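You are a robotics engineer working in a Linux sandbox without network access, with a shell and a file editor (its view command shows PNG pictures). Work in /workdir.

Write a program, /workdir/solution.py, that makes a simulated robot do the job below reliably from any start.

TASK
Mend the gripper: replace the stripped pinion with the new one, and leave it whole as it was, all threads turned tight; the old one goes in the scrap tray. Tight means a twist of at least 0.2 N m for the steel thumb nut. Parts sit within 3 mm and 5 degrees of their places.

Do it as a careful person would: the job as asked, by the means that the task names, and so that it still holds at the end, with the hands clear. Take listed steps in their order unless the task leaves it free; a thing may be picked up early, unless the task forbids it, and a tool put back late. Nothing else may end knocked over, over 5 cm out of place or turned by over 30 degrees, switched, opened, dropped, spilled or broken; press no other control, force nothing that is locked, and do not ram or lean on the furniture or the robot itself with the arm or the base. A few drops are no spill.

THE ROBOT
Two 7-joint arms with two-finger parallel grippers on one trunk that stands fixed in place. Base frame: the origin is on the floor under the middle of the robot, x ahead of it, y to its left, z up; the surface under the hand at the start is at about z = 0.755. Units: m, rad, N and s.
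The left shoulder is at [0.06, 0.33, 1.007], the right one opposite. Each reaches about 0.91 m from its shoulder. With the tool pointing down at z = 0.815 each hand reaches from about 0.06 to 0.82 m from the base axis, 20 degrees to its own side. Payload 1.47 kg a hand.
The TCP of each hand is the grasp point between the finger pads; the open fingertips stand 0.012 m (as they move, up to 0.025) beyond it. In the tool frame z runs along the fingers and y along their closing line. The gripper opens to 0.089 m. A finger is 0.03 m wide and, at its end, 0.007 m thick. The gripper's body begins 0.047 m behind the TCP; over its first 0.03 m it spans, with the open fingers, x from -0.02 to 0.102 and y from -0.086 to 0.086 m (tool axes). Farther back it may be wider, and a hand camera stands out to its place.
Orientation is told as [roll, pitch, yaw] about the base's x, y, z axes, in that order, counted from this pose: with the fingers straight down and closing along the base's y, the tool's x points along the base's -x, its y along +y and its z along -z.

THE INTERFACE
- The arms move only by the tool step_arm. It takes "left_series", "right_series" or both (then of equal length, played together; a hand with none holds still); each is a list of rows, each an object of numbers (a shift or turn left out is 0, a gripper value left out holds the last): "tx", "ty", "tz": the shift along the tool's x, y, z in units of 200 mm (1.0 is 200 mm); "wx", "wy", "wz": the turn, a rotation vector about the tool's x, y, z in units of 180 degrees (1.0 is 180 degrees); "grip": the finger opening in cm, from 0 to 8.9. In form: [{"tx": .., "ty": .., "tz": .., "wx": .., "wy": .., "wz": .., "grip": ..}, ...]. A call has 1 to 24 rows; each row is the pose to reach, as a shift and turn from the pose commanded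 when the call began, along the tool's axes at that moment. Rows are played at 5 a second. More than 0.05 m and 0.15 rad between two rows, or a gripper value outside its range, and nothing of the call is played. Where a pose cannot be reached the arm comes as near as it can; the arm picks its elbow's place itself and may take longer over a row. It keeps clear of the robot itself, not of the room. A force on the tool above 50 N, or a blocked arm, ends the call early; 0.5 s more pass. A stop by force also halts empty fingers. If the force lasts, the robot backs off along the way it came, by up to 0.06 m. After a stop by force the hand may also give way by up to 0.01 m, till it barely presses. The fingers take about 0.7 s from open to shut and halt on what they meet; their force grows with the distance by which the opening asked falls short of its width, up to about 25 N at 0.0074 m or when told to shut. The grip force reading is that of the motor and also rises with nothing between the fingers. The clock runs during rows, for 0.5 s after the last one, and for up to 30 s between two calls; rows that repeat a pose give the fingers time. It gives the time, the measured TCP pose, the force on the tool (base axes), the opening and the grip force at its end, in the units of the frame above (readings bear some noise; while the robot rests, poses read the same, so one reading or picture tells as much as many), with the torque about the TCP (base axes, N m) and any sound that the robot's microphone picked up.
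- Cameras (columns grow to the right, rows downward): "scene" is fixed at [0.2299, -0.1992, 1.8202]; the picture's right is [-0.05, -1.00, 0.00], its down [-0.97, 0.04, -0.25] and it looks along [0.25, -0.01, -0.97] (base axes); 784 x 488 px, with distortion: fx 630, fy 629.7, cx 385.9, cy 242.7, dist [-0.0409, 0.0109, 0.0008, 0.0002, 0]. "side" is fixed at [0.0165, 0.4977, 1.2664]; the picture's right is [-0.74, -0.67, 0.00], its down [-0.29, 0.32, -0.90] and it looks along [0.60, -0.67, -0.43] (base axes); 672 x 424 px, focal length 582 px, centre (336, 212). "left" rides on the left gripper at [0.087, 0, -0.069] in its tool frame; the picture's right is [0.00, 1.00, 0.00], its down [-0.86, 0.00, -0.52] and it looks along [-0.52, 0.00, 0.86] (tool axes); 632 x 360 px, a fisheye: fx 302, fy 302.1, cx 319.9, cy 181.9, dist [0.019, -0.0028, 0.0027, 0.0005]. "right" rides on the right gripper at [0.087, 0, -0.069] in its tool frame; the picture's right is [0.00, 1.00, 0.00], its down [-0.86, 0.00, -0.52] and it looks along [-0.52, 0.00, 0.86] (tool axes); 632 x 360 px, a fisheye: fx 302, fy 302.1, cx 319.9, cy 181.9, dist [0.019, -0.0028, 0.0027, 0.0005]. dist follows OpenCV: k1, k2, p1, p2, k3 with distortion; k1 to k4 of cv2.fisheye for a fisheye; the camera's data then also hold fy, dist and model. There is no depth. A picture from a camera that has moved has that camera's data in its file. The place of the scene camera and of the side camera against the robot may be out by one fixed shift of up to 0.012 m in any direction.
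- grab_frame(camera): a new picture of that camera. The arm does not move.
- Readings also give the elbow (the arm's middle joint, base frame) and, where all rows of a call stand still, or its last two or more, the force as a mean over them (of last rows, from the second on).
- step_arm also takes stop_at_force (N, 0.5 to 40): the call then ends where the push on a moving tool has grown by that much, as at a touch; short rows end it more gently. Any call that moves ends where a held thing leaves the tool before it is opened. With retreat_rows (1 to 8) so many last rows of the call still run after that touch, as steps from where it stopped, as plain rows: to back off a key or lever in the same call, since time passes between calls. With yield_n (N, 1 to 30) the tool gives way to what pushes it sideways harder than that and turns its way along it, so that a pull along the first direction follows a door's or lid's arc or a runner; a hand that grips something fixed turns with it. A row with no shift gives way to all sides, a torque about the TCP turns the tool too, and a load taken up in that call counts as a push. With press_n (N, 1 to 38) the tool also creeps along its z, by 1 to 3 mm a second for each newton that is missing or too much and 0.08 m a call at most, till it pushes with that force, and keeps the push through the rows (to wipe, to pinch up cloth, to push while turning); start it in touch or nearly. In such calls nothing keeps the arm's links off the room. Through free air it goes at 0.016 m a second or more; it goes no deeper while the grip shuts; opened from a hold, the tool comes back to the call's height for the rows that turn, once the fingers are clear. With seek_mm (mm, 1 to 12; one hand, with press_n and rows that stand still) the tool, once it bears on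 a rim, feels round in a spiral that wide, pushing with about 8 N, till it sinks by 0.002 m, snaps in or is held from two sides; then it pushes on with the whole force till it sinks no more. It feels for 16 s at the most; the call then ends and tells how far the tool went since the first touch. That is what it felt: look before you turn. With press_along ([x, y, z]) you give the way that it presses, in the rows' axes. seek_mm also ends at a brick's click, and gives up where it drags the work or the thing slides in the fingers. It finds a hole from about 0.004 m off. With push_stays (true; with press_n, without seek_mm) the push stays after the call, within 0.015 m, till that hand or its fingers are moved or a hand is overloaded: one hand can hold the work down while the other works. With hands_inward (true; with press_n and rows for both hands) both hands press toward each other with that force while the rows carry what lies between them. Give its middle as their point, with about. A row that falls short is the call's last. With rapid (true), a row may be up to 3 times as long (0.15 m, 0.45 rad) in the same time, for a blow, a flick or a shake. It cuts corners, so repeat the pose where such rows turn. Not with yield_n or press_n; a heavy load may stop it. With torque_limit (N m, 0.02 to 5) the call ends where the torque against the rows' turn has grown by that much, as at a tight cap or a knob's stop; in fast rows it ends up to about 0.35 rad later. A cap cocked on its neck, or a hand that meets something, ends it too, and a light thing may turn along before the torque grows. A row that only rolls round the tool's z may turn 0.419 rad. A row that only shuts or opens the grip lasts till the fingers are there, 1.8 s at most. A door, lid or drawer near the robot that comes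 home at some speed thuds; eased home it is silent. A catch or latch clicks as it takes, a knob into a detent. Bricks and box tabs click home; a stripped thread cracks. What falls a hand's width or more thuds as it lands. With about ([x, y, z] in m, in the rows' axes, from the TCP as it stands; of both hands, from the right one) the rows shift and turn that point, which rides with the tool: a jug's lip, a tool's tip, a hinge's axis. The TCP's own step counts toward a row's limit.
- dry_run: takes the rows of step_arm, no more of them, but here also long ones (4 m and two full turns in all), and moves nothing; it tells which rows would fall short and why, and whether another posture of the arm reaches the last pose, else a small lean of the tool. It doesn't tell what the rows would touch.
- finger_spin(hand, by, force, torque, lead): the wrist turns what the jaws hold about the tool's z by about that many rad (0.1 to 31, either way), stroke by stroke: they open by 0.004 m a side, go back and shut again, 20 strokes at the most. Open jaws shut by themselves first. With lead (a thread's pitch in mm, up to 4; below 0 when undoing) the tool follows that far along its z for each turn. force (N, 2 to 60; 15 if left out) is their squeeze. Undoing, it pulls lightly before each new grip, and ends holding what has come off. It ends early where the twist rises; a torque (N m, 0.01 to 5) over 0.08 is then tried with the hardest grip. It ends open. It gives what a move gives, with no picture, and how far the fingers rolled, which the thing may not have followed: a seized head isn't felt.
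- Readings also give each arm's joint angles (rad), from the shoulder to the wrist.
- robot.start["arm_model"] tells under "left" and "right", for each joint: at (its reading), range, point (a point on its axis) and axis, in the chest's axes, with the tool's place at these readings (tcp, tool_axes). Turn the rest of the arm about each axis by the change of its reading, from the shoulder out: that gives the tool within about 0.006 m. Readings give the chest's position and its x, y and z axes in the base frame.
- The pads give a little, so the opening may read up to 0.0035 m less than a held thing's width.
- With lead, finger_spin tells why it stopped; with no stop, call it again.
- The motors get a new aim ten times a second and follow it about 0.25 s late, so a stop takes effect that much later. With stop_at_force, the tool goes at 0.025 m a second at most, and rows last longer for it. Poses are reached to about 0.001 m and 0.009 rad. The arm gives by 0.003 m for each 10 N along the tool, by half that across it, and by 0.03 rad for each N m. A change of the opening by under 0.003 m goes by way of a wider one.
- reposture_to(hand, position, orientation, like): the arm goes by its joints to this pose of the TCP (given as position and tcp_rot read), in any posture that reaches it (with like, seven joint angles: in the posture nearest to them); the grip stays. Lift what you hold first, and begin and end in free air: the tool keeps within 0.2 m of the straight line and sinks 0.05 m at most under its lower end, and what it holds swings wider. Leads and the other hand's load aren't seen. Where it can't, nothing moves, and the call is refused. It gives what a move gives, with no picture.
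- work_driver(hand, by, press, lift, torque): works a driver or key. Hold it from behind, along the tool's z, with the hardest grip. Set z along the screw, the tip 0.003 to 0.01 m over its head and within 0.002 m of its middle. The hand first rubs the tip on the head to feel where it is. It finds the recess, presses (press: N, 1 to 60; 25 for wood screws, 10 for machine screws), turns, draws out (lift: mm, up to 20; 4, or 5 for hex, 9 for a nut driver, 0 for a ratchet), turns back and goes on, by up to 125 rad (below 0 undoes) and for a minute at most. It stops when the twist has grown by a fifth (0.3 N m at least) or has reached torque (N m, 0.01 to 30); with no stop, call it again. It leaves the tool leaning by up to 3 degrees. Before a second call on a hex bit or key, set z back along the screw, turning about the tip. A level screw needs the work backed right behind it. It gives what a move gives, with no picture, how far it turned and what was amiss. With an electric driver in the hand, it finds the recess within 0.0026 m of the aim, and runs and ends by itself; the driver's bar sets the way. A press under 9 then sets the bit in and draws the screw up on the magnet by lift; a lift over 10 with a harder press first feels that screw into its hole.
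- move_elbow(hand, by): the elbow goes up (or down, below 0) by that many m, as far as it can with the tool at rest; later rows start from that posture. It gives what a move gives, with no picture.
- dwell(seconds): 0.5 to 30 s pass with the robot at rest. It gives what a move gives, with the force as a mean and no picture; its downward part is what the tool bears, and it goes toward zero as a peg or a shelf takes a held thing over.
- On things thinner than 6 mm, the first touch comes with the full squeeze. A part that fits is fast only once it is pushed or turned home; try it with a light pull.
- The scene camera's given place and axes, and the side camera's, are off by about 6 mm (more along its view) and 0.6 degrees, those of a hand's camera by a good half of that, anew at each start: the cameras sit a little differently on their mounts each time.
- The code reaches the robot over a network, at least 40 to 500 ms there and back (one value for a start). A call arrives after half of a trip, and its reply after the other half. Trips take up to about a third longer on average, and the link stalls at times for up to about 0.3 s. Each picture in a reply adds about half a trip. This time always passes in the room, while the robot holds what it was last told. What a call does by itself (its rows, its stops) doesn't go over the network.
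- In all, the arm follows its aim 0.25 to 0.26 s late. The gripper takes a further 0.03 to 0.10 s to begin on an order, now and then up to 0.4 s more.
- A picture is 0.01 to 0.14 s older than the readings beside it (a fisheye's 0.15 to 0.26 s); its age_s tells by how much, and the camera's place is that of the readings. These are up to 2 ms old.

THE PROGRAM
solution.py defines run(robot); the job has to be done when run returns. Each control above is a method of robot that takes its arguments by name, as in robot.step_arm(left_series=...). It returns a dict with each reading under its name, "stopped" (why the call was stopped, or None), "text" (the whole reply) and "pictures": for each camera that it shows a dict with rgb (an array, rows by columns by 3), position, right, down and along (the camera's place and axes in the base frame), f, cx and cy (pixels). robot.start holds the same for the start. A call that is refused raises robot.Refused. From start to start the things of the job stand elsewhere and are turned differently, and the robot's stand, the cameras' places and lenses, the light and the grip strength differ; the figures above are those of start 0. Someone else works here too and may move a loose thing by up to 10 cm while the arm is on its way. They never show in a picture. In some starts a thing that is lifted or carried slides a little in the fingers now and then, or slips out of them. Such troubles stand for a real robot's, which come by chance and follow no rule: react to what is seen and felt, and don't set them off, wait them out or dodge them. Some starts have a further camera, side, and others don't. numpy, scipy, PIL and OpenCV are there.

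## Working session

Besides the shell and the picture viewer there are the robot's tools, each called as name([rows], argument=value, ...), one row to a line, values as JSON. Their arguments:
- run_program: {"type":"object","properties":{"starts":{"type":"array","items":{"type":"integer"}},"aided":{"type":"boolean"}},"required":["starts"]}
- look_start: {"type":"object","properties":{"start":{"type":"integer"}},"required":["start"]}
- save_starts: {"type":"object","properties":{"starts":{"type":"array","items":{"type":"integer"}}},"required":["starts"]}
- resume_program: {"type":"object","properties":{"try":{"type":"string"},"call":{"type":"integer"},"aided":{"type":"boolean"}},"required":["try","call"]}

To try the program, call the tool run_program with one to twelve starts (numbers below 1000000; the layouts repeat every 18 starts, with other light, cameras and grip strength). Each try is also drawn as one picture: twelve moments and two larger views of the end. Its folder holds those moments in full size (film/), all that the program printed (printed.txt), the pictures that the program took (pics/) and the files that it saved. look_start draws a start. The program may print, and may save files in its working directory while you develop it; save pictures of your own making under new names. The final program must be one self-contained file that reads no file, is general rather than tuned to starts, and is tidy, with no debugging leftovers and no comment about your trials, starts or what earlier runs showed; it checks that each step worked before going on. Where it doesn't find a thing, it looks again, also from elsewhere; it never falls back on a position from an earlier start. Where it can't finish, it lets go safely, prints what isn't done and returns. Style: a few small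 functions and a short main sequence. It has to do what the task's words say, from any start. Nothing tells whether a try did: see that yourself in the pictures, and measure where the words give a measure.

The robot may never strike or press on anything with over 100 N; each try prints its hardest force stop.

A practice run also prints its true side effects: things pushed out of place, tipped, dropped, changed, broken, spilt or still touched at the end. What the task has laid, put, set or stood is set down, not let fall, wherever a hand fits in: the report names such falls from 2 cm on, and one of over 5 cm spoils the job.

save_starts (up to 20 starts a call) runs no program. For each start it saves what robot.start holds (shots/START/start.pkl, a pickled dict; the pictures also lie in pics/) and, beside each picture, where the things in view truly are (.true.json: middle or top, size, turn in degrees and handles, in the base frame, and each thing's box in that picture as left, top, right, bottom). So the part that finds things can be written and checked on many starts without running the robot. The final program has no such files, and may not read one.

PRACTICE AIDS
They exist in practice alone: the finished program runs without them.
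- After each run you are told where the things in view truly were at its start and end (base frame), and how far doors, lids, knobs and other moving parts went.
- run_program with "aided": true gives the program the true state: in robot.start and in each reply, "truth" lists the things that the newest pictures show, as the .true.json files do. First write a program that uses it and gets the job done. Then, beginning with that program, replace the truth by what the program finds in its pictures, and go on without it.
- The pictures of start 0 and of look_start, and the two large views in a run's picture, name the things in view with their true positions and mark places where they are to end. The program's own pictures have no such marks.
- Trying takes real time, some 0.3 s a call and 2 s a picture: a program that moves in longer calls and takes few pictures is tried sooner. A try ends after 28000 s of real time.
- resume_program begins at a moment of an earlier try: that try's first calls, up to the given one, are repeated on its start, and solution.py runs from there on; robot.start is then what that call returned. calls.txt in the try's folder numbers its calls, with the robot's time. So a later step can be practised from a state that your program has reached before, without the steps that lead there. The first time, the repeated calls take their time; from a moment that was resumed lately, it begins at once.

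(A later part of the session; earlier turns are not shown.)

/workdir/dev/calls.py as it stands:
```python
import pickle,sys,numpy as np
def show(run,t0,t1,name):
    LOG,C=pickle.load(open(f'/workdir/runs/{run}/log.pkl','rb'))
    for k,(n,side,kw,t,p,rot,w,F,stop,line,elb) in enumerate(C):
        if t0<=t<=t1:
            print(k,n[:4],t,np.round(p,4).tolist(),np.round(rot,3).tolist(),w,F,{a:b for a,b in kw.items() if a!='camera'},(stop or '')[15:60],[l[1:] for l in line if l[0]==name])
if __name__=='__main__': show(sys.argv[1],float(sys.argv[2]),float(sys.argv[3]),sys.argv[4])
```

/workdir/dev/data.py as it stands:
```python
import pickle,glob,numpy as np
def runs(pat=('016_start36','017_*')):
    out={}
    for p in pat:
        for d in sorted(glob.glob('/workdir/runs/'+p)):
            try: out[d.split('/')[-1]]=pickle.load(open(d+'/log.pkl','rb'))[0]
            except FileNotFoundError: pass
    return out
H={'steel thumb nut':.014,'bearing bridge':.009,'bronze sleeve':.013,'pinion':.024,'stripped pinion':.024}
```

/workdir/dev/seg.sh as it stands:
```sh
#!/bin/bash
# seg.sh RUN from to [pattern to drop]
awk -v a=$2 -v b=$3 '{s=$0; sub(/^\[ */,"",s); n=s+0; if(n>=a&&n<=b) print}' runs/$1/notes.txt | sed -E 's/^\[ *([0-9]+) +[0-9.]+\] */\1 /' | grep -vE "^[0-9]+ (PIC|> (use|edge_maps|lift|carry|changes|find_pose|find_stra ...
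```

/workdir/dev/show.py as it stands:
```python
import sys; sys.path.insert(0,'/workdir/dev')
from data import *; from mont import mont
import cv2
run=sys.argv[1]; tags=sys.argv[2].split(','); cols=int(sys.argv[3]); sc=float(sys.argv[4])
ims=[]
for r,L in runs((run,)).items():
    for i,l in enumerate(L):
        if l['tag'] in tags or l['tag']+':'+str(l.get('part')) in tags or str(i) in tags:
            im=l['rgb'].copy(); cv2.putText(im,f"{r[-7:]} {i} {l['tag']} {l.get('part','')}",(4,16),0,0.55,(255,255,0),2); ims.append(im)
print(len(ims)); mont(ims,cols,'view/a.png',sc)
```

run_program(starts=[108,109,110,111,112,113,114,115,116,117,118,119])

```text
start 108: the program ran to its end; ended at 860 s after 443 calls; force stops 0; side effects: none; picture: runs/034_start108/film.png
truly, at the start (base frame, m): pinion middle [0.458, -0.209, 0.767], turned 110.0 degrees; bronze sleeve middle [0.62, -0.12, 0.845], turned -90.0 degrees; bearing bridge middle [0.62, -0.12, 0.857], turned -90.0 degrees; steel thumb nut middle [0.62, -0.068, 0.869], turned -90.0 degrees; steel thumb nut middle [0.62, -0.172, 0.869], turned -90.0 degrees; stripped pinion middle [0.62, -0.12, 0.827], turned -90.0 degrees; scrap top [0.58, 0.09, 0.759], turned -90.0 degrees; scrap tray middle [0.58, 0.09, 0.769], turned -90.0 degrees
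truly, at the end (base frame, m): pinion middle [0.62, -0.12, 0.827], turned 89.0 degrees; bronze sleeve middle [0.62, -0.12, 0.845], turned -90.0 degrees; bearing bridge middle [0.62, -0.12, 0.857], turned -90.0 degrees; steel thumb nut middle [0.62, -0.068, 0.869], turned 138.0 degrees; steel thumb nut middle [0.62, -0.172, 0.869], turned 153.0 degrees; stripped pinion middle [0.58, 0.09, 0.771], turned -90.0 degrees; scrap top [0.58, 0.09, 0.759], turned -90.0 degrees; scrap tray middle [0.58, 0.09, 0.769], turned -90.0 degrees; gripper leaflet middle [0.766, -0.435, 0.888], turned -93.0 degrees
Starting afresh, as the fingers met something at the bridge.
All steps are done.

start 109: the program ran to its end; ended at 754 s after 402 calls; force stops 0; side effects: none; picture: runs/034_start109/film.png
truly, at the start (base frame, m): pinion middle [0.56, -0.319, 0.767], turned -78.0 degrees; bronze sleeve middle [0.57, -0.07, 0.845], turned -90.0 degrees; bearing bridge middle [0.57, -0.07, 0.857], turned -90.0 degrees; steel thumb nut middle [0.57, -0.018, 0.869], turned -90.0 degrees; steel thumb nut middle [0.57, -0.122, 0.869], turned -90.0 degrees; stripped pinion middle [0.57, -0.07, 0.827], turned -90.0 degrees; scrap top [0.546, 0.073, 0.763], turned -8.0 degrees; scrap tray middle [0.546, 0.074, 0.773], turned -8.0 degrees
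truly, at the end (base frame, m): pinion middle [0.57, -0.07, 0.827], turned -90.0 degrees; bronze sleeve middle [0.57, -0.07, 0.845], turned -90.0 degrees; bearing bridge middle [0.57, -0.07, 0.857], turned -90.0 degrees; steel thumb nut middle [0.57, -0.018, 0.869], turned 54.0 degrees; steel thumb nut middle [0.57, -0.122, 0.869], turned 88.0 degrees; stripped pinion middle [0.546, 0.076, 0.775], turned -90.0 degrees; scrap top [0.546, 0.073, 0.763], turned -8.0 degrees; scrap tray middle [0.546, 0.074, 0.773], turned -8.0 degrees; gripper leaflet middle [0.731, -0.365, 0.888], turned -89.0 degrees
All steps are done.

start 110: the program ran to its end; ended at 1110 s after 560 calls; force stops 0; side effects: none; picture: runs/034_start110/film.png
truly, at the start (base frame, m): pinion middle [0.506, -0.244, 0.767], turned 65.0 degrees; bronze sleeve middle [0.62, -0.02, 0.845], turned -90.0 degrees; bearing bridge middle [0.62, -0.02, 0.857], turned -90.0 degrees; steel thumb nut middle [0.62, 0.032, 0.869], turned -90.0 degrees; steel thumb nut middle [0.62, -0.072, 0.869], turned -90.0 degrees; stripped pinion middle [0.62, -0.02, 0.827], turned -90.0 degrees; scrap top [0.608, 0.127, 0.763], turned 78.0 degrees; scrap tray middle [0.608, 0.128, 0.773], turned 78.0 degrees
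truly, at the end (base frame, m): pinion middle [0.62, -0.02, 0.827], turned 90.0 degrees; bronze sleeve middle [0.62, -0.02, 0.845], turned -90.0 degrees; bearing bridge middle [0.62, -0.02, 0.857], turned -90.0 degrees; steel thumb nut middle [0.62, 0.032, 0.869], turned 86.0 degrees; steel thumb nut middle [0.62, -0.072, 0.869], turned 129.0 degrees; stripped pinion middle [0.593, 0.115, 0.776], turned -90.0 degrees; scrap top [0.608, 0.127, 0.763], turned 78.0 degrees; scrap tray middle [0.608, 0.128, 0.773], turned 78.0 degrees; gripper leaflet middle [0.742, -0.324, 0.888], turned -96.0 degrees
Starting afresh, as the right hand was stopped in row 12 (right hand): the held thing left the tool; the commanded pose is now the measured one.
Starting afresh, as the bridge did not come to stand.
Starting afresh, as the right hand could not lean.
Starting afresh, as the stripped pinion did not come up with the hand.
All steps are done.

start 111: the program ran to its end; ended at 1090 s after 532 calls; force stops 0; side effects: none; picture: runs/034_start111/film.png
truly, at the start (base frame, m): pinion middle [0.477, -0.061, 0.767], turned -10.0 degrees; bronze sleeve middle [0.52, 0.08, 0.845], turned -90.0 degrees; bearing bridge middle [0.52, 0.08, 0.857], turned -90.0 degrees; steel thumb nut middle [0.52, 0.132, 0.869], turned -90.0 degrees; steel thumb nut middle [0.52, 0.028, 0.869], turned -90.0 degrees; stripped pinion middle [0.52, 0.08, 0.827], turned -90.0 degrees; scrap top [0.48, 0.29, 0.759], turned -90.0 degrees; scrap tray middle [0.48, 0.29, 0.769], turned -90.0 degrees; gripper leaflet middle [0.658, -0.223, 0.888], turned -87.0 degrees
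truly, at the end (base frame, m): pinion middle [0.52, 0.08, 0.827], turned -89.0 degrees; bronze sleeve middle [0.52, 0.08, 0.845], turned -90.0 degrees; bearing bridge middle [0.52, 0.08, 0.857], turned -90.0 degrees; steel thumb nut middle [0.52, 0.132, 0.869], turned 114.0 degrees; steel thumb nut middle [0.52, 0.028, 0.869], turned -34.0 degrees; stripped pinion middle [0.478, 0.291, 0.771], turned -90.0 degrees; scrap top [0.48, 0.29, 0.759], turned -90.0 degrees; scrap tray middle [0.48, 0.29, 0.769], turned -90.0 degrees; gripper leaflet middle [0.658, -0.223, 0.888], turned -87.0 degrees
Starting afresh, as the left hand was stopped in row 11 (left hand): the held thing left the tool; the commanded pose is now the measured one.
All steps are done.

start 112: the program ran to its end; ended at 750 s after 416 calls; force stops 0; side effects: none; picture: runs/034_start112/film.png
truly, at the start (base frame, m): pinion middle [0.464, -0.298, 0.767], turned 81.0 degrees; bronze sleeve middle [0.57, -0.07, 0.845], turned -90.0 degrees; bearing bridge middle [0.57, -0.07, 0.857], turned -90.0 degrees; steel thumb nut middle [0.57, -0.018, 0.869], turned -90.0 degrees; steel thumb nut middle [0.57, -0.122, 0.869], turned -90.0 degrees; stripped pinion middle [0.57, -0.07, 0.827], turned -90.0 degrees; scrap top [0.53, 0.14, 0.759], turned -90.0 degrees; scrap tray middle [0.53, 0.14, 0.769], turned -90.0 degrees; gripper leaflet middle [0.66, -0.377, 0.888], turned -90.0 degrees
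truly, at the end (base frame, m): pinion middle [0.57, -0.07, 0.827], turned 92.0 degrees; bronze sleeve middle [0.57, -0.07, 0.845], turned -90.0 degrees; bearing bridge middle [0.57, -0.07, 0.857], turned -89.0 degrees; steel thumb nut middle [0.57, -0.018, 0.869], turned 59.0 degrees; steel thumb nut middle [0.57, -0.122, 0.869], turned 87.0 degrees; stripped pinion middle [0.531, 0.142, 0.771], turned -90.0 degrees; scrap top [0.53, 0.14, 0.759], turned -90.0 degrees; scrap tray middle [0.53, 0.14, 0.769], turned -90.0 degrees; gripper leaflet middle [0.66, -0.377, 0.888], turned -90.0 degrees
All steps are done.

start 113: the program ran to its end; ended at 916 s after 450 calls; force stops 0; side effects: none; picture: runs/034_start113/film.png
truly, at the start (base frame, m): pinion middle [0.51, 0.238, 0.771], turned -94.0 degrees; bearing bridge middle [0.42, 0.23, 0.857], turned -90.0 degrees; steel thumb nut middle [0.42, 0.282, 0.869], turned -90.0 degrees; steel thumb nut middle [0.42, 0.178, 0.869], turned -90.0 degrees; stripped pinion middle [0.42, 0.23, 0.827], turned -90.0 degrees; scrap top [0.38, 0.44, 0.759], turned -90.0 degrees; gripper leaflet middle [0.501, -0.081, 0.888], turned -87.0 degrees; scrap tray middle [0.38, 0.44, 0.769], turned -90.0 degrees
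truly, at the end (base frame, m): bearing bridge middle [0.42, 0.231, 0.857], turned -90.0 degrees; steel thumb nut middle [0.42, 0.282, 0.869], turned 45.0 degrees; steel thumb nut middle [0.42, 0.178, 0.869], turned -1.0 degrees; stripped pinion middle [0.381, 0.441, 0.771], turned -90.0 degrees; scrap top [0.38, 0.44, 0.759], turned -90.0 degrees; scrap tray middle [0.38, 0.44, 0.769], turned -90.0 degrees; gripper leaflet middle [0.501, -0.081, 0.888], turned -87.0 degrees
All steps are done.

start 114: the program ran to its end; ended at 671 s after 387 calls; force stops 0; side effects: none; picture: runs/034_start114/film.png
truly, at the start (base frame, m): pinion middle [0.419, -0.191, 0.767], turned 96.0 degrees; bronze sleeve middle [0.52, -0.02, 0.845], turned -90.0 degrees; bearing bridge middle [0.52, -0.02, 0.857], turned -90.0 degrees; steel thumb nut middle [0.52, 0.032, 0.869], turned -90.0 degrees; steel thumb nut middle [0.52, -0.072, 0.869], turned -90.0 degrees; stripped pinion middle [0.52, -0.02, 0.827], turned -90.0 degrees; scrap top [0.48, 0.19, 0.759], turned -90.0 degrees; scrap tray middle [0.48, 0.19, 0.769], turned -90.0 degrees; gripper leaflet middle [0.628, -0.323, 0.888], turned -95.0 degrees
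truly, at the end (base frame, m): pinion middle [0.52, -0.02, 0.827], turned 90.0 degrees; bronze sleeve middle [0.52, -0.02, 0.845], turned -90.0 degrees; bearing bridge middle [0.52, -0.02, 0.857], turned -90.0 degrees; steel thumb nut middle [0.52, 0.032, 0.869], turned 160.0 degrees; steel thumb nut middle [0.52, -0.072, 0.869], turned 26.0 degrees; stripped pinion middle [0.479, 0.189, 0.771], turned -90.0 degrees; scrap top [0.48, 0.19, 0.759], turned -90.0 degrees; scrap tray middle [0.48, 0.19, 0.769], turned -90.0 degrees; gripper leaflet middle [0.628, -0.323, 0.888], turned -95.0 degrees
All steps are done.

start 115: the program ran to its end; ended at 832 s after 437 calls; force stops 0; side effects: none; picture: runs/034_start115/film.png
truly, at the start (base frame, m): pinion middle [0.369, -0.2, 0.767], turned 51.0 degrees; bronze sleeve middle [0.47, -0.07, 0.845], turned -90.0 degrees; bearing bridge middle [0.47, -0.07, 0.857], turned -90.0 degrees; steel thumb nut middle [0.47, -0.018, 0.869], turned -90.0 degrees; steel thumb nut middle [0.47, -0.122, 0.869], turned -90.0 degrees; stripped pinion middle [0.47, -0.07, 0.827], turned -90.0 degrees; scrap top [0.43, 0.14, 0.759], turned -90.0 degrees; gripper leaflet middle [0.605, -0.383, 0.888], turned -93.0 degrees; scrap tray middle [0.43, 0.14, 0.769], turned -90.0 degrees
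truly, at the end (base frame, m): pinion middle [0.47, -0.07, 0.827], turned 92.0 degrees; bronze sleeve middle [0.47, -0.07, 0.845], turned 90.0 degrees; bearing bridge middle [0.47, -0.07, 0.857], turned -90.0 degrees; steel thumb nut middle [0.47, -0.018, 0.869], turned 146.0 degrees; steel thumb nut middle [0.47, -0.122, 0.869], turned 147.0 degrees; stripped pinion middle [0.433, 0.139, 0.771], turned -90.0 degrees; scrap top [0.43, 0.14, 0.759], turned -90.0 degrees; scrap tray middle [0.43, 0.14, 0.769], turned -90.0 degrees; gripper leaflet middle [0.605, -0.383, 0.888], turned -93.0 degrees
Starting afresh, as the sleeve is no longer there.
All steps are done.

start 116: the program ran to its end; ended at 802 s after 457 calls; force stops 0; side effects: none; picture: runs/034_start116/film.png
truly, at the start (base frame, m): pinion middle [0.539, -0.131, 0.767], turned -76.0 degrees; bronze sleeve middle [0.62, 0.03, 0.845], turned -90.0 degrees; bearing bridge middle [0.62, 0.03, 0.857], turned -90.0 degrees; steel thumb nut middle [0.62, 0.082, 0.869], turned -90.0 degrees; steel thumb nut middle [0.62, -0.022, 0.869], turned -90.0 degrees; stripped pinion middle [0.62, 0.03, 0.827], turned -90.0 degrees; scrap top [0.58, 0.24, 0.759], turned -90.0 degrees
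truly, at the end (base frame, m): pinion middle [0.62, 0.03, 0.827], turned -90.0 degrees; bronze sleeve middle [0.62, 0.03, 0.845], turned -90.0 degrees; bearing bridge middle [0.62, 0.03, 0.857], turned -90.0 degrees; steel thumb nut middle [0.62, 0.082, 0.869], turned 97.0 degrees; steel thumb nut middle [0.62, -0.022, 0.869], turned 28.0 degrees; stripped pinion middle [0.578, 0.241, 0.771], turned -90.0 degrees; scrap top [0.581, 0.24, 0.759], turned -90.0 degrees; scrap tray middle [0.581, 0.24, 0.769], turned -90.0 degrees; gripper leaflet middle [0.741, -0.276, 0.888], turned -87.0 degrees
All steps are done.

start 117: the program ran to its end; ended at 943 s after 488 calls; force stops 0; side effects: none; picture: runs/034_start117/film.png
truly, at the start (base frame, m): pinion middle [0.47, -0.107, 0.767], turned -68.0 degrees; bronze sleeve middle [0.57, -0.02, 0.845], turned -90.0 degrees; bearing bridge middle [0.57, -0.02, 0.857], turned -90.0 degrees; steel thumb nut middle [0.57, 0.032, 0.869], turned -90.0 degrees; steel thumb nut middle [0.57, -0.072, 0.869], turned -90.0 degrees; stripped pinion middle [0.57, -0.02, 0.827], turned -90.0 degrees; scrap top [0.53, 0.19, 0.759], turned -90.0 degrees; gripper leaflet middle [0.712, -0.327, 0.888], turned -89.0 degrees; scrap tray middle [0.53, 0.19, 0.769], turned -90.0 degrees
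truly, at the end (base frame, m): pinion middle [0.57, -0.02, 0.827], turned 2.0 degrees; bronze sleeve middle [0.57, -0.02, 0.845], turned -90.0 degrees; bearing bridge middle [0.571, -0.02, 0.857], turned -90.0 degrees; steel thumb nut middle [0.57, 0.032, 0.869], turned 118.0 degrees; steel thumb nut middle [0.57, -0.072, 0.869], turned 165.0 degrees; stripped pinion middle [0.524, 0.183, 0.771], turned -90.0 degrees; scrap top [0.53, 0.19, 0.759], turned -90.0 degrees; scrap tray middle [0.53, 0.19, 0.769], turned -90.0 degrees; gripper leaflet middle [0.712, -0.327, 0.888], turned -89.0 degrees
Starting afresh, as the right hand was stopped in row 7 (right hand): the held thing left the tool; the commanded pose is now the measured one.
Starting afresh, as the right nut is not held as it should be.
All steps are done.

start 118: the program ran to its end; ended at 775 s after 435 calls; force stops 0; side effects: none; picture: runs/034_start118/film.png
truly, at the start (base frame, m): pinion middle [0.445, -0.241, 0.767], turned -167.0 degrees; bearing bridge middle [0.62, 0.03, 0.857], turned -90.0 degrees; steel thumb nut middle [0.62, 0.082, 0.869], turned -90.0 degrees; steel thumb nut middle [0.62, -0.022, 0.869], turned -90.0 degrees; stripped pinion middle [0.62, 0.03, 0.827], turned -90.0 degrees; scrap top [0.604, 0.166, 0.764], turned -11.0 degrees; scrap tray middle [0.604, 0.167, 0.773], turned -11.0 degrees
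truly, at the end (base frame, m): pinion middle [0.62, 0.03, 0.827], turned -180.0 degrees; bearing bridge middle [0.62, 0.03, 0.857], turned -90.0 degrees; steel thumb nut middle [0.62, 0.082, 0.869], turned 96.0 degrees; steel thumb nut middle [0.62, -0.022, 0.869], turned 30.0 degrees; stripped pinion middle [0.605, 0.167, 0.775], turned -90.0 degrees; scrap top [0.604, 0.166, 0.764], turned -11.0 degrees; scrap tray middle [0.604, 0.167, 0.773], turned -11.0 degrees
All steps are done.

start 119: the program ran to its end; ended at 1176 s after 624 calls; force stops 0; side effects: none; picture: runs/034_start119/film.png
truly, at the start (base frame, m): pinion middle [0.479, -0.259, 0.767], turned 112.0 degrees; bearing bridge middle [0.57, -0.12, 0.857], turned -90.0 degrees; steel thumb nut middle [0.57, -0.068, 0.869], turned -90.0 degrees; steel thumb nut middle [0.57, -0.172, 0.869], turned -90.0 degrees; stripped pinion middle [0.57, -0.12, 0.827], turned -90.0 degrees; scrap top [0.53, 0.09, 0.759], turned -90.0 degrees; scrap tray middle [0.53, 0.09, 0.769], turned -90.0 degrees; gripper leaflet middle [0.668, -0.421, 0.888], turned -89.0 degrees
truly, at the end (base frame, m): pinion middle [0.57, -0.12, 0.827], turned 92.0 degrees; bearing bridge middle [0.57, -0.12, 0.857], turned -90.0 degrees; steel thumb nut middle [0.642, 0.026, 0.762], turned 3.0 degrees; steel thumb nut middle [0.498, -0.101, 0.762], turned 28.0 degrees; stripped pinion middle [0.53, 0.09, 0.771], turned -90.0 degrees; scrap top [0.53, 0.09, 0.759], turned -90.0 degrees; scrap tray middle [0.53, 0.09, 0.769], turned -90.0 degrees; gripper leaflet middle [0.668, -0.421, 0.888], turned -89.0 degrees
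Starting afresh, as the right nut is no longer there.
Starting afresh, as the right hand was stopped in row 22 (right hand): the held thing left the tool; the commanded pose is now the measured one.
Starting afresh, as the fingers missed the right nut.
Starting afresh, as the fingers missed the right nut.
Starting afresh, as the fingers missed the right nut.
Starting afresh, as the fingers missed the right nut.
Starting afresh, as the fingers missed the right nut.
Starting afresh, as the fingers missed the right nut.
Stopped, as the right nut could not be moved. Not done: fit the right nut, fit the left nut.
```

```bash
cd /workdir; python dev/events.py 034 2>&1 | head -30; grep -n "TROUBLE transfer\|TROUBLE fit\|HEARD" runs/034_start119/notes.txt | head; W=190 dev/seg.sh 034_start119 300 470
```

```text
== /workdir/runs/034_start108
== /workdir/runs/034_start109
== /workdir/runs/034_start110
== /workdir/runs/034_start111
== /workdir/runs/034_start112
== /workdir/runs/034_start113
== /workdir/runs/034_start114
== /workdir/runs/034_start115
== /workdir/runs/034_start116
== /workdir/runs/034_start117
== /workdir/runs/034_start118
== /workdir/runs/034_start119
348:[ 296  550.3]     TROUBLE fit the right hand was stopped in row 22 (right hand): the held thing left the tool; the commanded pose is now the measured one
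633:[ 624 1175.6]   TROUBLE transfer the right nut could not be moved
300 > take right nut(lost [0.4313, -0.124, 0.7549] 0)
300 > find_seated right nut(lost [0.4313, -0.124, 0.7549] 0)
302 = find_height <[0.5673, -0.1714, 0.875] yaw 0.0 s 0.23>  
302 < find_seated False right nut(lost [0.4313, -0.124, 0.7549] 90)  
302 > approach_loose right nut(lost [0.4313, -0.124, 0.7549] 90)
302 > recover right nut(lost [0.4313, -0.124, 0.7549] 90)
319 < changes <[0.498, -0.1115, 0.7549] yaw 0.0 s 0.24> <[0.56, 0.0225, 0.7549] yaw 0.0 s 0.20> <[0.53, 0.1605, 0.7549] yaw 0.0 s 0.16>  cpu 1.1
326 < find_pose <[0.4865, -0.1045, 0.8198] tilt 90 yaw 90 s 0.49> TRUE  cpu 4.1
333 < find_pose <[0.566, 0.028, 0.7718] tilt 90 yaw 96 s 0.52> TRUE  cpu 3.6
340 < find_pose <[0.5345, 0.1565, 0.7674] tilt 65 yaw 267 s 0.41> TRUE  cpu 3.5
340 < find_stray <[0.4865, -0.1045, 0.8198] tilt 90 yaw 90 s 0.12>  cpu 12.3
340 > move_stray right nut(astray [0.4865, -0.1045, 0.7549] 90) <[0.4865, -0.1045, 0.8198] tilt 90 yaw 90 s 0.12>
340 = plan_grasp [0.4865, -0.0966, 0.8388] 1.5708 -0.1745 0.0388  
350 TROUBLE move_stray the fingers missed the right nut
350 > let_go right nut(lost [0.4865, -0.1045, 0.7549] 90)
355 > take right nut(lost [0.4865, -0.1045, 0.7549] 90)
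355 > find_seated right nut(lost [0.4865, -0.1045, 0.7549] 90)
357 = find_height <[0.5686, -0.1715, 0.8691] yaw 0.0 s 0.20>  
357 < find_seated False right nut(lost [0.4865, -0.1045, 0.7549] 90)  
357 > approach_loose right nut(lost [0.4865, -0.1045, 0.7549] 90)
357 > recover right nut(lost [0.4865, -0.1045, 0.7549] 90)
374 < changes <[0.496, -0.1115, 0.7549] yaw 0.0 s 0.24> <[0.556, 0.0225, 0.7549] yaw 0.0 s 0.21> <[0.536, 0.1605, 0.7549] yaw 0.0 s 0.18>  cpu 1.1
381 < find_pose <[0.483, -0.1045, 0.8198] tilt 90 yaw 90 s 0.50> TRUE  cpu 3.2
388 < find_pose <[0.5665, 0.0275, 0.7718] tilt 90 yaw 90 s 0.46> TRUE  cpu 4.0
395 < find_pose <[0.546, 0.1565, 0.7674] tilt 65 yaw 273 s 0.43> TRUE  cpu 3.0
395 < find_stray <[0.483, -0.1045, 0.8198] tilt 90 yaw 90 s 0.12>  cpu 11.3
395 > move_stray right nut(astray [0.483, -0.1045, 0.7549] 90) <[0.483, -0.1045, 0.8198] tilt 90 yaw 90 s 0.12>
395 = plan_grasp [0.483, -0.0966, 0.8388] 1.5708 -0.1745 0.0388  
406 TROUBLE move_stray the fingers missed the right nut
406 > let_go right nut(lost [0.483, -0.1045, 0.7549] 90)
411 > take right nut(lost [0.483, -0.1045, 0.7549] 90)
411 > find_seated right nut(lost [0.483, -0.1045, 0.7549] 90)
413 = find_height <[0.5668, -0.1714, 0.8758] yaw 0.0 s 0.25>  
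413 < find_seated False right nut(lost [0.483, -0.1045, 0.7549] 90)  
413 > approach_loose right nut(lost [0.483, -0.1045, 0.7549] 90)
413 > recover right nut(lost [0.483, -0.1045, 0.7549] 90)
430 < changes <[0.496, -0.1115, 0.7549] yaw 0.0 s 0.25> <[0.56, 0.0225, 0.7549] yaw 0.0 s 0.19> <[0.534, 0.1605, 0.7549] yaw 0.0 s 0.17>  
437 < find_pose <[0.4835, -0.1045, 0.8198] tilt 90 yaw 90 s 0.51> TRUE  cpu 4.1
444 < find_pose <[0.566, 0.028, 0.7718] tilt 90 yaw 96 s 0.50> TRUE  cpu 3.7
451 < find_pose <[0.545, 0.1565, 0.7674] tilt 65 yaw 273 s 0.43> TRUE  cpu 3.9
451 < find_stray <[0.4835, -0.1045, 0.8198] tilt 90 yaw 90 s 0.13>  cpu 12.5
451 > move_stray right nut(astray [0.4835, -0.1045, 0.7549] 90) <[0.4835, -0.1045, 0.8198] tilt 90 yaw 90 s 0.13>
451 = plan_grasp [0.4835, -0.0966, 0.8388] 1.5708 -0.1745 0.0388  cpu 1.0
459 TROUBLE move_stray the fingers missed the right nut
459 > let_go right nut(lost [0.4835, -0.1045, 0.7549] 90)
464 > take right nut(lost [0.4835, -0.1045, 0.7549] 90)
464 > find_seated right nut(lost [0.4835, -0.1045, 0.7549] 90)
466 = find_height <[0.5688, -0.1715, 0.8759] yaw 0.0 s 0.24>  
466 < find_seated False right nut(lost [0.4835, -0.1045, 0.7549] 90)  
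466 > approach_loose right nut(lost [0.4835, -0.1045, 0.7549] 90)
466 > recover right nut(lost [0.4835, -0.1045, 0.7549] 90)
```

View /workdir/runs/034_start119/film.png

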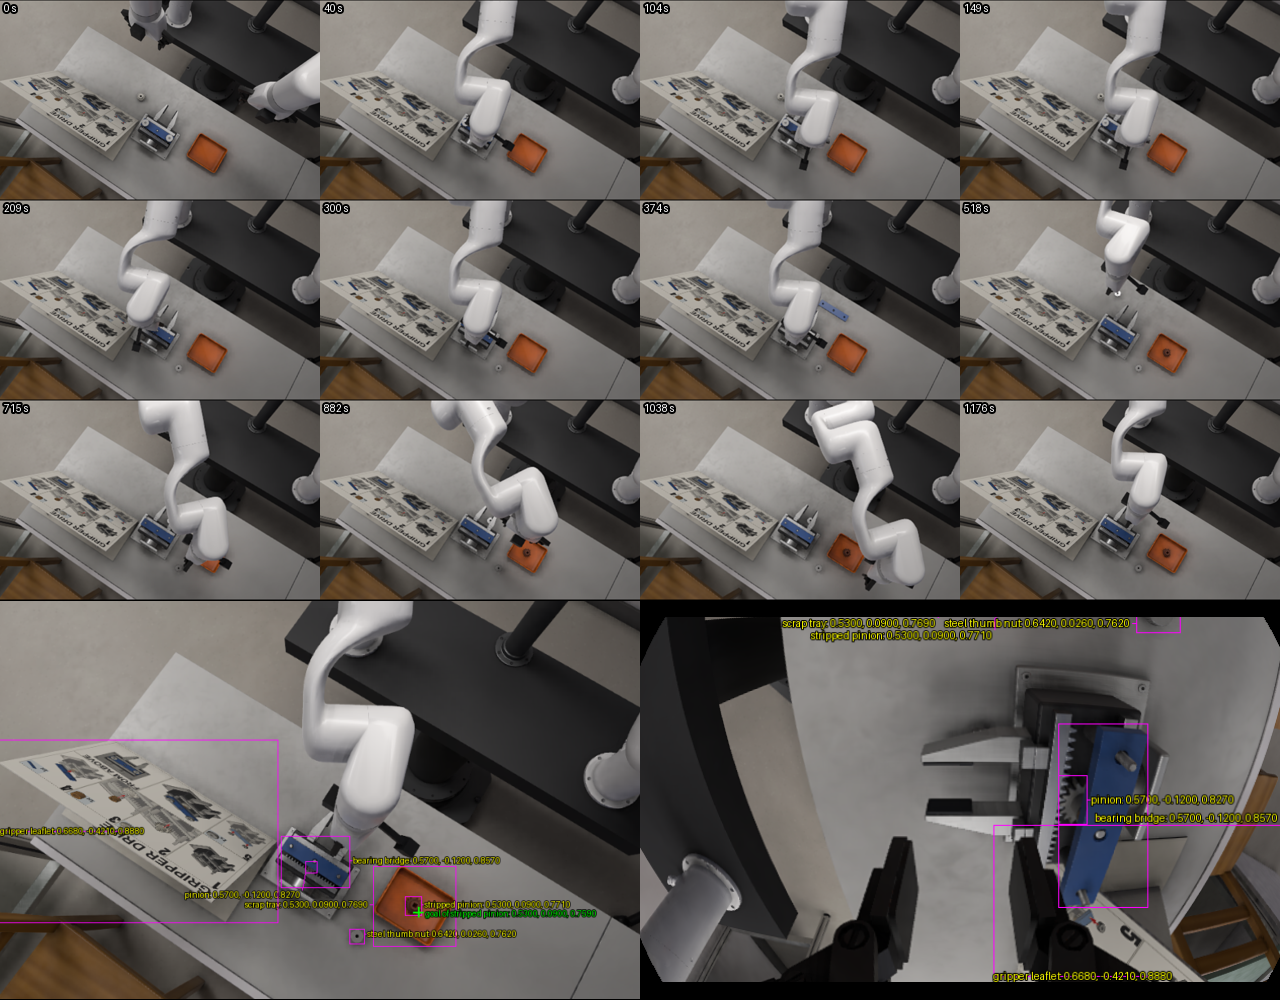

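```bash
cd /workdir && grep -n "PIC" runs/034_start119/notes.txt | awk '{print $2,$3,$NF}' | awk '$1>=318 && $1<=327' ; sed -n 335,352p runs/034_start119/notes.txt | cut -c1-200; for s in 110 111 117; do echo == $s; grep -n "TROUBLE\|HEARD" runs/034_start$s/notes.txt | cut -c1-170; done
```

```text
318 583.6] 58
321 590.5] 59
323 593.7] 60
325 597.1] 61
[ 285  533.9]       = accept True right nut(table [0.4313, -0.124, 0.7549] 0)  
[ 285  533.9]     < approach_loose 3.1416  
[ 285  533.9]     > reach_for right nut(table [0.4313, -0.124, 0.7549] 0) 3.1416
[ 288  537.5]       = settle None err [-0.1, -0.4, 0.1] 
[ 292  542.7]       = settle None err [0.2, 0.4, -0.1] 
[ 294  544.7]     = close_on None w 0.0253 F 2.7 at [0.4315, -0.1236, 0.7824] 
[ 294  544.7]     PIC 49
[ 295  544.7]     = find_edges <[0.4317, -0.1229, 0.7549] yaw 0.0 s 1.35>  
[ 295  544.7]   < take None offset [-0.0001, 0.0007, 0.0275] turn -180.0 
[ 295  544.7]   > fit right nut(hand [0.4313, -0.124, 0.7549] 0)
[ 295  544.7]     > carry right nut(hand [0.4313, -0.124, 0.7549] 0) [0.57, -0.1715, 0.8619] 1.5711
[ 295  550.3]       STOP [0.5702, -0.1724, 0.9113] stopped in row 22 (right hand): the held thing left the tool; the commanded pose is now the measured one
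[ 296  550.3]       TROUBLE carry the right hand was stopped in row 22 (right hand): the held thing left the tool; the commanded pose is now the measured one
[ 296  550.3]     TROUBLE fit the right hand was stopped in row 22 (right hand): the held thing left the tool; the commanded pose is now the measured one
[ 296  550.3]   > let_go right nut(hand [0.4313, -0.124, 0.7549] 0)
[ 300  555.5]   > take right nut(lost [0.4313, -0.124, 0.7549] 0)
[ 300  555.5]     > use right
[ 300  555.5]     > find_seated right nut(lost [0.4313, -0.124, 0.7549] 0)
== 110
119:[ 133  311.7]         TROUBLE carry the right hand was stopped in row 12 (right hand): the held thing left the tool; the commanded pose is now the measured one
120:[ 133  311.7]       TROUBLE set_down the right hand was stopped in row 12 (right hand): the held thing left the tool; the commanded pose is now the measured one
121:[ 133  311.7]     TROUBLE lay_aside the right hand was stopped in row 12 (right hand): the held thing left the tool; the commanded pose is now the measured one
186:[ 191  415.1]       TROUBLE set_down the bridge did not come to stand
187:[ 191  415.1]     TROUBLE lay_aside the bridge did not come to stand
244:[ 245  526.5]               HEARD  thud
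247:[ 247  527.4]             TROUBLE set_down the right hand could not lean
248:[ 247  527.4]           TROUBLE move_stray the right hand could not lean
249:[ 247  527.4]         TROUBLE recover the right hand could not lean
250:[ 247  527.4]       TROUBLE approach_loose the right hand could not lean
251:[ 247  527.4]     TROUBLE take the right hand could not lean
366:[ 352  718.0]       TROUBLE lift the stripped pinion did not come up with the hand
367:[ 352  718.0]     TROUBLE take the stripped pinion did not come up with the hand
== 111
213:[ 254  533.1]       TROUBLE carry the left hand was stopped in row 11 (left hand): the held thing left the tool; the commanded pose is now the measured one
214:[ 254  533.1]     TROUBLE fit the left hand was stopped in row 11 (left hand): the held thing left the tool; the commanded pose is now the measured one
== 117
213:[ 214  415.8]       TROUBLE carry the right hand was stopped in row 7 (right hand): the held thing left the tool; the commanded pose is now the measured one
214:[ 214  415.8]     TROUBLE fit the right hand was stopped in row 7 (right hand): the held thing left the tool; the commanded pose is now the measured one
395:[ 367  708.7]     TROUBLE take the right nut is not held as it should be
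```

```bash
cd /workdir && python dev/show.py 034_start119 58,59,60,61 2 1.0; W=200 dev/seg.sh 034_start110 120 360 "find_edges|find_height"
```

```text
4
120 < set_down None right nut(astray [0.4797, -0.0965, 0.755] 90)  
120 > transfer bridge(seat [0.6197, -0.0205, 0.853] 90) lay_aside
120 > take bridge(seat [0.6197, -0.0205, 0.853] 90)
120 > find_seated bridge(seat [0.6197, -0.0205, 0.853] 90)
122 < find_seated True bridge(seat [0.6197, -0.0205, 0.853] 90)  cpu 4.9
122 > reach_for bridge(seat [0.6197, -0.0205, 0.853] 90) 1.5735
132 < take None offset [-0.0005, -0.0003, 0.0267] turn -0.4 cpu 5.0
132 > lay_aside bridge(hand [0.6197, -0.0205, 0.853] 90)
132 = free_spot [0.4637, 0.0635, 0.755]  
132 > set_down bridge(hand [0.6197, -0.0205, 0.853] 90) [0.4637, 0.0635, 0.755]
132 STOP [0.4638, 0.0624, 0.7962] stopped in row 12 (right hand): the held thing left the tool; the commanded pose is now the measured one
133 TROUBLE carry the right hand was stopped in row 12 (right hand): the held thing left the tool; the commanded pose is now the measured one
133 TROUBLE set_down the right hand was stopped in row 12 (right hand): the held thing left the tool; the commanded pose is now the measured one
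133 TROUBLE lay_aside the right hand was stopped in row 12 (right hand): the held thing left the tool; the commanded pose is now the measured one
133 > let_go bridge(hand [0.6197, -0.0205, 0.853] 90)
137 > take bridge(lost [0.6197, -0.0205, 0.853] 90)
137 > find_seated bridge(lost [0.6197, -0.0205, 0.853] 90)
139 < find_seated False bridge(lost [0.6197, -0.0205, 0.853] 90)  
139 > approach_loose bridge(lost [0.6197, -0.0205, 0.853] 90)
139 > recover bridge(lost [0.6197, -0.0205, 0.853] 90)
156 < changes <[0.4477, 0.0355, 0.755] yaw 0.0 s 0.65> <[0.4457, -0.0185, 0.755] yaw 0.0 s 0.65> <[0.4477, 0.0895, 0.755] yaw 0.0 s 0.61>  cpu 1.0
163 < find_pose <[0.4309, 0.035, 0.7595] tilt 0 yaw 89 s 1.53> TRUE  cpu 2.4
170 < find_pose <[0.4308, 0.035, 0.7595] tilt 0 yaw 88 s 1.60> TRUE  cpu 2.2
177 < find_pose <[0.4307, 0.0349, 0.7595] tilt 0 yaw 88 s 1.44> TRUE  cpu 1.9
177 < find_stray <[0.4308, 0.035, 0.7595] tilt 0 yaw 88 s 1.03>  cpu 7.6
179 = look <[0.4307, 0.0353, 0.755] yaw 88.5 s 1.61>  
179 = accept True bridge(astray [0.4307, 0.0353, 0.755] 88)  
182 = look <[0.4305, 0.0347, 0.755] yaw 88.7 s 1.56>  
182 = accept True bridge(table [0.4305, 0.0347, 0.755] 89)  
182 < approach_loose 1.5442  cpu 9.0
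182 > reach_for bridge(table [0.4305, 0.0347, 0.755] 89) 1.5442
188 < take None offset [-0.0001, -0.0005, 0.0271] turn 0.3 cpu 9.3
188 > lay_aside bridge(hand [0.4305, 0.0347, 0.755] 89)
188 = free_spot [0.4637, 0.0635, 0.755]  
188 > set_down bridge(hand [0.4305, 0.0347, 0.755] 89) [0.4637, 0.0635, 0.755]
189 STOP [0.4636, 0.0637, 0.7972] stopped in row 2 (right hand): the held thing left the tool; the commanded pose is now the measured one
191 TROUBLE set_down the bridge did not come to stand
191 TROUBLE lay_aside the bridge did not come to stand
191 > let_go bridge(hand [0.4305, 0.0347, 0.755] 89)
194 > take bridge(lost [0.4305, 0.0347, 0.755] 89)
194 > find_seated bridge(lost [0.4305, 0.0347, 0.755] 89)
196 < find_seated False bridge(lost [0.4305, 0.0347, 0.755] 90)  
196 > approach_loose bridge(lost [0.4305, 0.0347, 0.755] 90)
196 > recover bridge(lost [0.4305, 0.0347, 0.755] 90)
213 < changes <[0.4797, 0.0675, 0.755] yaw 0.0 s 0.65> <[0.4917, 0.0235, 0.755] yaw 0.0 s 0.62> <[0.4717, 0.1135, 0.755] yaw 0.0 s 0.62>  
220 < find_pose <[0.4637, 0.0631, 0.7595] tilt 0 yaw 102 s 1.64> TRUE  cpu 2.5
227 < find_pose <[0.4636, 0.0628, 0.7595] tilt 0 yaw 102 s 1.65> TRUE  cpu 2.8
234 < find_pose <[0.4644, 0.0629, 0.7595] tilt 0 yaw 101 s 1.51> TRUE  cpu 2.7
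234 < find_stray <[0.4637, 0.0631, 0.7595] tilt 0 yaw 102 s 1.06>  cpu 9.0
236 = look <[0.4643, 0.0629, 0.755] yaw 101.5 s 1.58>  
236 = accept True bridge(astray [0.4643, 0.0629, 0.755] 102)  
236 > move_stray bridge(astray [0.4643, 0.0629, 0.755] 102) <[0.4637, 0.0631, 0.7595] tilt 0 yaw 102 s 1.06>
236 = plan_grasp [0.4637, 0.0631, 0.7806] 1.7737 0.0000 0.0490  
245 = free_spot [0.4237, -0.0245, 0.755]  
245 > set_down bridge(hand [0.4643, 0.0629, 0.755] 102) [0.4237, -0.0245, 0.755] 1.5708 0.0100
245 HEARD  thud
246 STOP [0.4221, -0.0252, 0.874] stopped in row 1 (right hand): the held thing left the tool; the commanded pose is now the measured one
247 TROUBLE set_down the right hand could not lean
247 TROUBLE move_stray the right hand could not lean
247 > let_go bridge(hand [0.4643, 0.0629, 0.755] 102)
253 > take bridge(lost [0.4643, 0.0629, 0.755] 102)
253 > find_seated bridge(lost [0.4643, 0.0629, 0.755] 102)
255 < find_seated False bridge(lost [0.4643, 0.0629, 0.755] 90)  
255 > approach_loose bridge(lost [0.4643, 0.0629, 0.755] 90)
255 > recover bridge(lost [0.4643, 0.0629, 0.755] 90)
272 < changes <[0.4357, 0.0255, 0.755] yaw 0.0 s 0.64> <[0.4397, -0.0325, 0.755] yaw 0.0 s 0.62> <[0.6157, -0.0065, 0.755] yaw 0.0 s 0.60>  cpu 1.0
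279 < find_pose <[0.4211, -0.0367, 0.7595] tilt 0 yaw 89 s 1.41> TRUE  cpu 2.6
286 < find_pose <[0.4216, -0.0365, 0.7595] tilt 0 yaw 89 s 1.55> TRUE  cpu 2.8
293 < find_pose <[0.5779, -0.0104, 0.8235] tilt 0 yaw 150 s 0.15> TRUE  cpu 16.4
293 < find_stray <[0.4216, -0.0365, 0.7595] tilt 0 yaw 89 s 0.96>  cpu 22.8
295 = look <[0.4216, -0.0366, 0.755] yaw 89.3 s 1.48>  
295 = accept True bridge(astray [0.4216, -0.0366, 0.755] 89)  
298 = look <[0.4216, -0.0367, 0.755] yaw 89.6 s 1.55>  
298 = accept True bridge(table [0.4216, -0.0367, 0.755] 90)  
298 < approach_loose 1.5589  cpu 24.6
298 > reach_for bridge(table [0.4216, -0.0367, 0.755] 90) 1.5589
306 < take None offset [-0.0, -0.0003, 0.027] turn 0.2 cpu 24.8
306 > lay_aside bridge(hand [0.4216, -0.0367, 0.755] 90)
306 = free_spot [0.4237, -0.1445, 0.755]  
306 > set_down bridge(hand [0.4216, -0.0367, 0.755] 90) [0.4237, -0.1445, 0.755]
307 STOP [0.4247, -0.1452, 0.7807] stopped in row 8 (right hand): the force on the tool changed by as much as was asked; the commanded pose now l
310 < set_down None bridge(astray [0.4237, -0.1445, 0.755] 90)  
327 > transfer sleeve(seat [0.6197, -0.0205, 0.839] 90) lay_aside
327 > take sleeve(seat [0.6197, -0.0205, 0.839] 90)
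327 > find_seated sleeve(seat [0.6197, -0.0205, 0.839] 90)
329 < find_seated True sleeve(seat [0.6197, -0.0205, 0.839] 0)  
329 > reach_for sleeve(seat [0.6197, -0.0205, 0.839] 0) 1.5735
337 < take None offset [-0.0009, -0.0006, 0.0278] turn -90.2 
337 > lay_aside sleeve(hand [0.6197, -0.0205, 0.839] 0)
337 = free_spot [0.4797, 0.1035, 0.755]  
337 > set_down sleeve(hand [0.6197, -0.0205, 0.839] 0) [0.4797, 0.1035, 0.755]
338 STOP [0.481, 0.1033, 0.7813] stopped in row 8 (right hand): the force on the tool changed by as much as was asked; the commanded pose now l
341 < set_down None sleeve(astray [0.4797, 0.1035, 0.755] 90)  
341 > transfer stripped pinion(seat [0.6197, -0.0205, 0.815] 90) scrap
341 > take stripped pinion(seat [0.6197, -0.0205, 0.815] 90)
341 > find_seated stripped pinion(seat [0.6197, -0.0205, 0.815] 90)
343 < find_seated True stripped pinion(seat [0.6197, -0.0205, 0.815] -0)  cpu 1.2
343 > reach_for stripped pinion(seat [0.6197, -0.0205, 0.815] -0) 1.5735
351 STOP [0.6198, -0.021, 0.8853] stopped in row 11 (right hand): the held thing left the tool; the commanded pose is now the measured one
352 TROUBLE lift the stripped pinion did not come up with the hand
352 > let_go stripped pinion(seat [0.6197, -0.0205, 0.815] -0)
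355 > take stripped pinion(lost [0.6197, -0.0205, 0.815] -0)
355 > find_seated stripped pinion(lost [0.6197, -0.0205, 0.815] -0)
357 < find_seated True stripped pinion(seat [0.6197, -0.0205, 0.815] -1)  cpu 1.6
357 > reach_for stripped pinion(seat [0.6197, -0.0205, 0.815] -1) 1.5735
```

View /workdir/view/a.png

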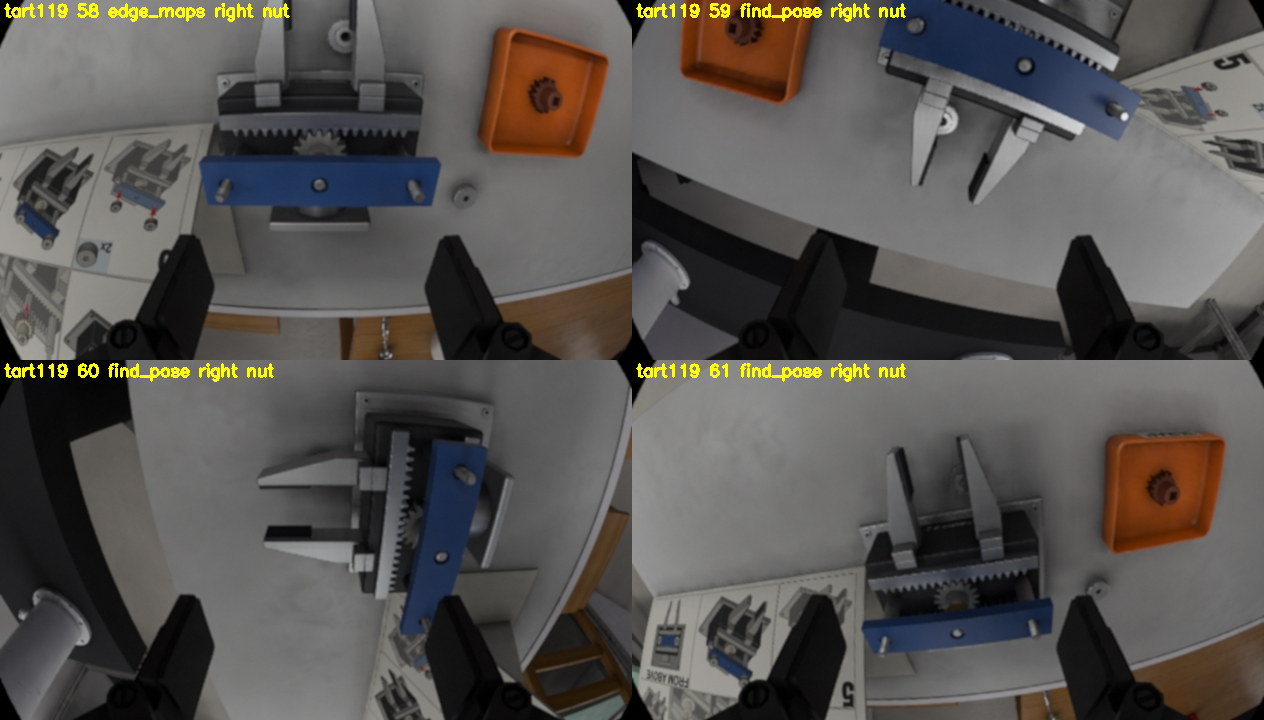

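```bash
cd /workdir && for s in 110 111 117 119 112; do echo == $s; grep "close_on\|TROUBLE carry\|TROUBLE lift\|TROUBLE set_down" runs/034_start$s/notes.txt | sed -E 's/^\[ *([0-9]+) +[0-9.]+\] */\1 /; s/= close_on None//; s/at \[.*//; s/the (right|left) hand was stopped.*/SLIP/' | tr '\n' '|'; echo; done; python dev/calls.py 034_start110 300 313 "bearing bridge" 2>&1 | cut -c1-200; python dev/calls.py 034_start110 400 416 "bearing bridge" 2>&1 | cut -c1-200
```

```text
== 110
65  w 0.0251 F 4.1 |114  w 0.0259 F 5.0 |130  w 0.0279 F 5.7 |133 TROUBLE carry SLIP|133 TROUBLE set_down SLIP|187  w 0.0281 F 6.3 |191 TROUBLE set_down the bridge did not come to stand|244  w 0.0279 F 6.4 |247 TROUBLE set_down the right hand could not lean|305  w 0.0279 F 6.5 |335  w 0.016 F 3.7 |350  w 0.0194 F 4.7 |352 TROUBLE lift the stripped pinion did not come up with the hand|363  w 0.0192 F 4.4 |384  w 0.0189 F 4.1 |405  w 0.0161 F 4.3 |428  w 0.028 F 6.2 |451  w 0.026 F 4.4 |509  w 0.0252 F 4.3 |
== 111
84  w 0.0257 F 4.5 |151  w 0.0255 F 5.0 |166  w 0.0278 F 5.7 |204  w 0.0159 F 4.4 |223  w 0.0193 F 5.2 |252  w 0.0191 F 4.8 |254 TROUBLE carry SLIP|303  w 0.0191 F 4.5 |332  w 0.0159 F 3.8 |361  w 0.0281 F 3.8 |384  w 0.0255 F 4.1 |468  w 0.0252 F 4.5 |
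== 117
67  w 0.0253 F 3.7 |120  w 0.0259 F 4.0 |140  w 0.028 F 2.9 |175  w 0.0162 F 3.5 |190  w 0.019 F 3.8 |212  w 0.0191 F 4.0 |214 TROUBLE carry SLIP|261  w 0.0349 F 0.1 |293  w 0.019 F 4.1 |320  w 0.0162 F 3.4 |344  w 0.0277 F 5.6 |367  w 0.0 F 19.3 |382  w 0.0257 F 4.2 |442  w 0.0251 F 3.6 |
== 119
65  w 0.0259 F 2.7 |112  w 0.0254 F 3.4 |128  w 0.0279 F 4.9 |159  w 0.0159 F 5.0 |176  w 0.0192 F 3.7 |202  w 0.0191 F 3.5 |232  w 0.016 F 5.1 |258  w 0.0281 F 4.5 |294  w 0.0253 F 2.7 |296 TROUBLE carry SLIP|350  w 0.0 F 17.9 |406  w 0.0 F 18.1 |459  w 0.0 F 18.4 |507  w 0.0 F 17.2 |565  w 0.0 F 18.5 |619  w 0.0002 F 16.5 |
== 112
69  w 0.0247 F 6.5 |118  w 0.0256 F 4.3 |136  w 0.028 F 6.0 |172  w 0.0157 F 7.2 |190  w 0.0192 F 5.0 |213  w 0.0193 F 3.7 |244  w 0.016 F 4.4 |276  w 0.0278 F 6.1 |305  w 0.0257 F 4.2 |364  w 0.0249 F 7.3 |
125 step 300.3 [0.6193, -0.0204, 0.8923] [0.004, -0.002, -1.573] 0.0407 [-0.5, -0.3, 0.4] {}  []
126 step 302.0 [0.6194, -0.0205, 0.8798] [0.004, -0.003, -1.573] 0.0407 [-0.2, 0.6, -0.5] {'stop_at_force': 5}  []
127 step 303.1 [0.6201, -0.0211, 0.8798] [0.004, -0.002, -1.573] 0.0407 [-0.1, -0.3, -0.3] {}  []
128 step 304.2 [0.62, -0.021, 0.8797] [0.004, -0.002, -1.573] 0.0279 [0.4, -0.6, -1.0] {}  []
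129 step 305.6 [0.6201, -0.021, 0.8797] [0.004, -0.002, -1.573] 0.0279 [0.2, -0.6, 0.6] {}  []
130 grab 305.6 [0.6201, -0.021, 0.8797] [0.004, -0.002, -1.573] 0.0279 [0.2, -0.6, 0.6] {}  []
131 step 308.1 [0.6193, -0.0218, 0.8996] [0.004, -0.002, -1.573] 0.0279 [0.7, -1.1, 0.3] {'stop_at_force': 9}  []
132 step 311.7 [0.4638, 0.0624, 0.7962] [0.004, -0.002, -1.573] 0.0259 [0.1, 0.1, 0.1] {} 12 (right hand): the held thing left the tool []
179 step 401.7 [0.4306, 0.0353, 0.9332] [0.0, 0.0, -1.597] 0.041 [-0.5, 0.3, 0.0] {}  []
180 step 403.2 [0.4306, 0.0346, 0.8265] [-0.002, -0.002, -1.599] 0.041 [0.4, 1.3, -0.5] {}  []
181 grab 403.2 [0.4306, 0.0346, 0.8265] [-0.002, -0.002, -1.599] 0.041 [0.4, 1.3, -0.5] {}  []
182 step 405.2 [0.4303, 0.0345, 0.7935] [-0.002, -0.002, -1.599] 0.041 [-0.2, 0.3, 0.4] {}  []
183 step 406.7 [0.4304, 0.0347, 0.7819] [0.0, 0.0, -1.599] 0.041 [0.1, 1.2, -0.4] {'stop_at_force': 5}  []
184 step 407.8 [0.4304, 0.0347, 0.782] [0.0, 0.0, -1.599] 0.041 [-0.2, 0.0, 0.1] {}  []
185 step 409.1 [0.4304, 0.0347, 0.7821] [-0.002, 0.0, -1.599] 0.0281 [0.0, 0.2, 1.5] {}  []
186 step 410.5 [0.4303, 0.0347, 0.7821] [-0.002, 0.0, -1.599] 0.0281 [-0.4, 0.0, 1.6] {}  []
187 grab 410.5 [0.4303, 0.0347, 0.7821] [-0.002, 0.0, -1.599] 0.0281 [-0.4, 0.0, 1.6] {}  []
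188 step 413.0 [0.4634, 0.0634, 0.7968] [-0.002, -0.002, -1.574] 0.0256 [0.3, 0.7, -0.1] {}  []
189 step 414.0 [0.4636, 0.0637, 0.7972] [0.0, -0.002, -1.574] 0.0269 [-0.2, 0.4, -0.4] {'stop_at_force': 3} 2 (right hand): the held thing left the tool; []
190 step 415.1 [0.4635, 0.0637, 0.7971] [0.0, -0.002, -1.574] 0.0 [-0.4, -0.3, 0.7] {}  []
```

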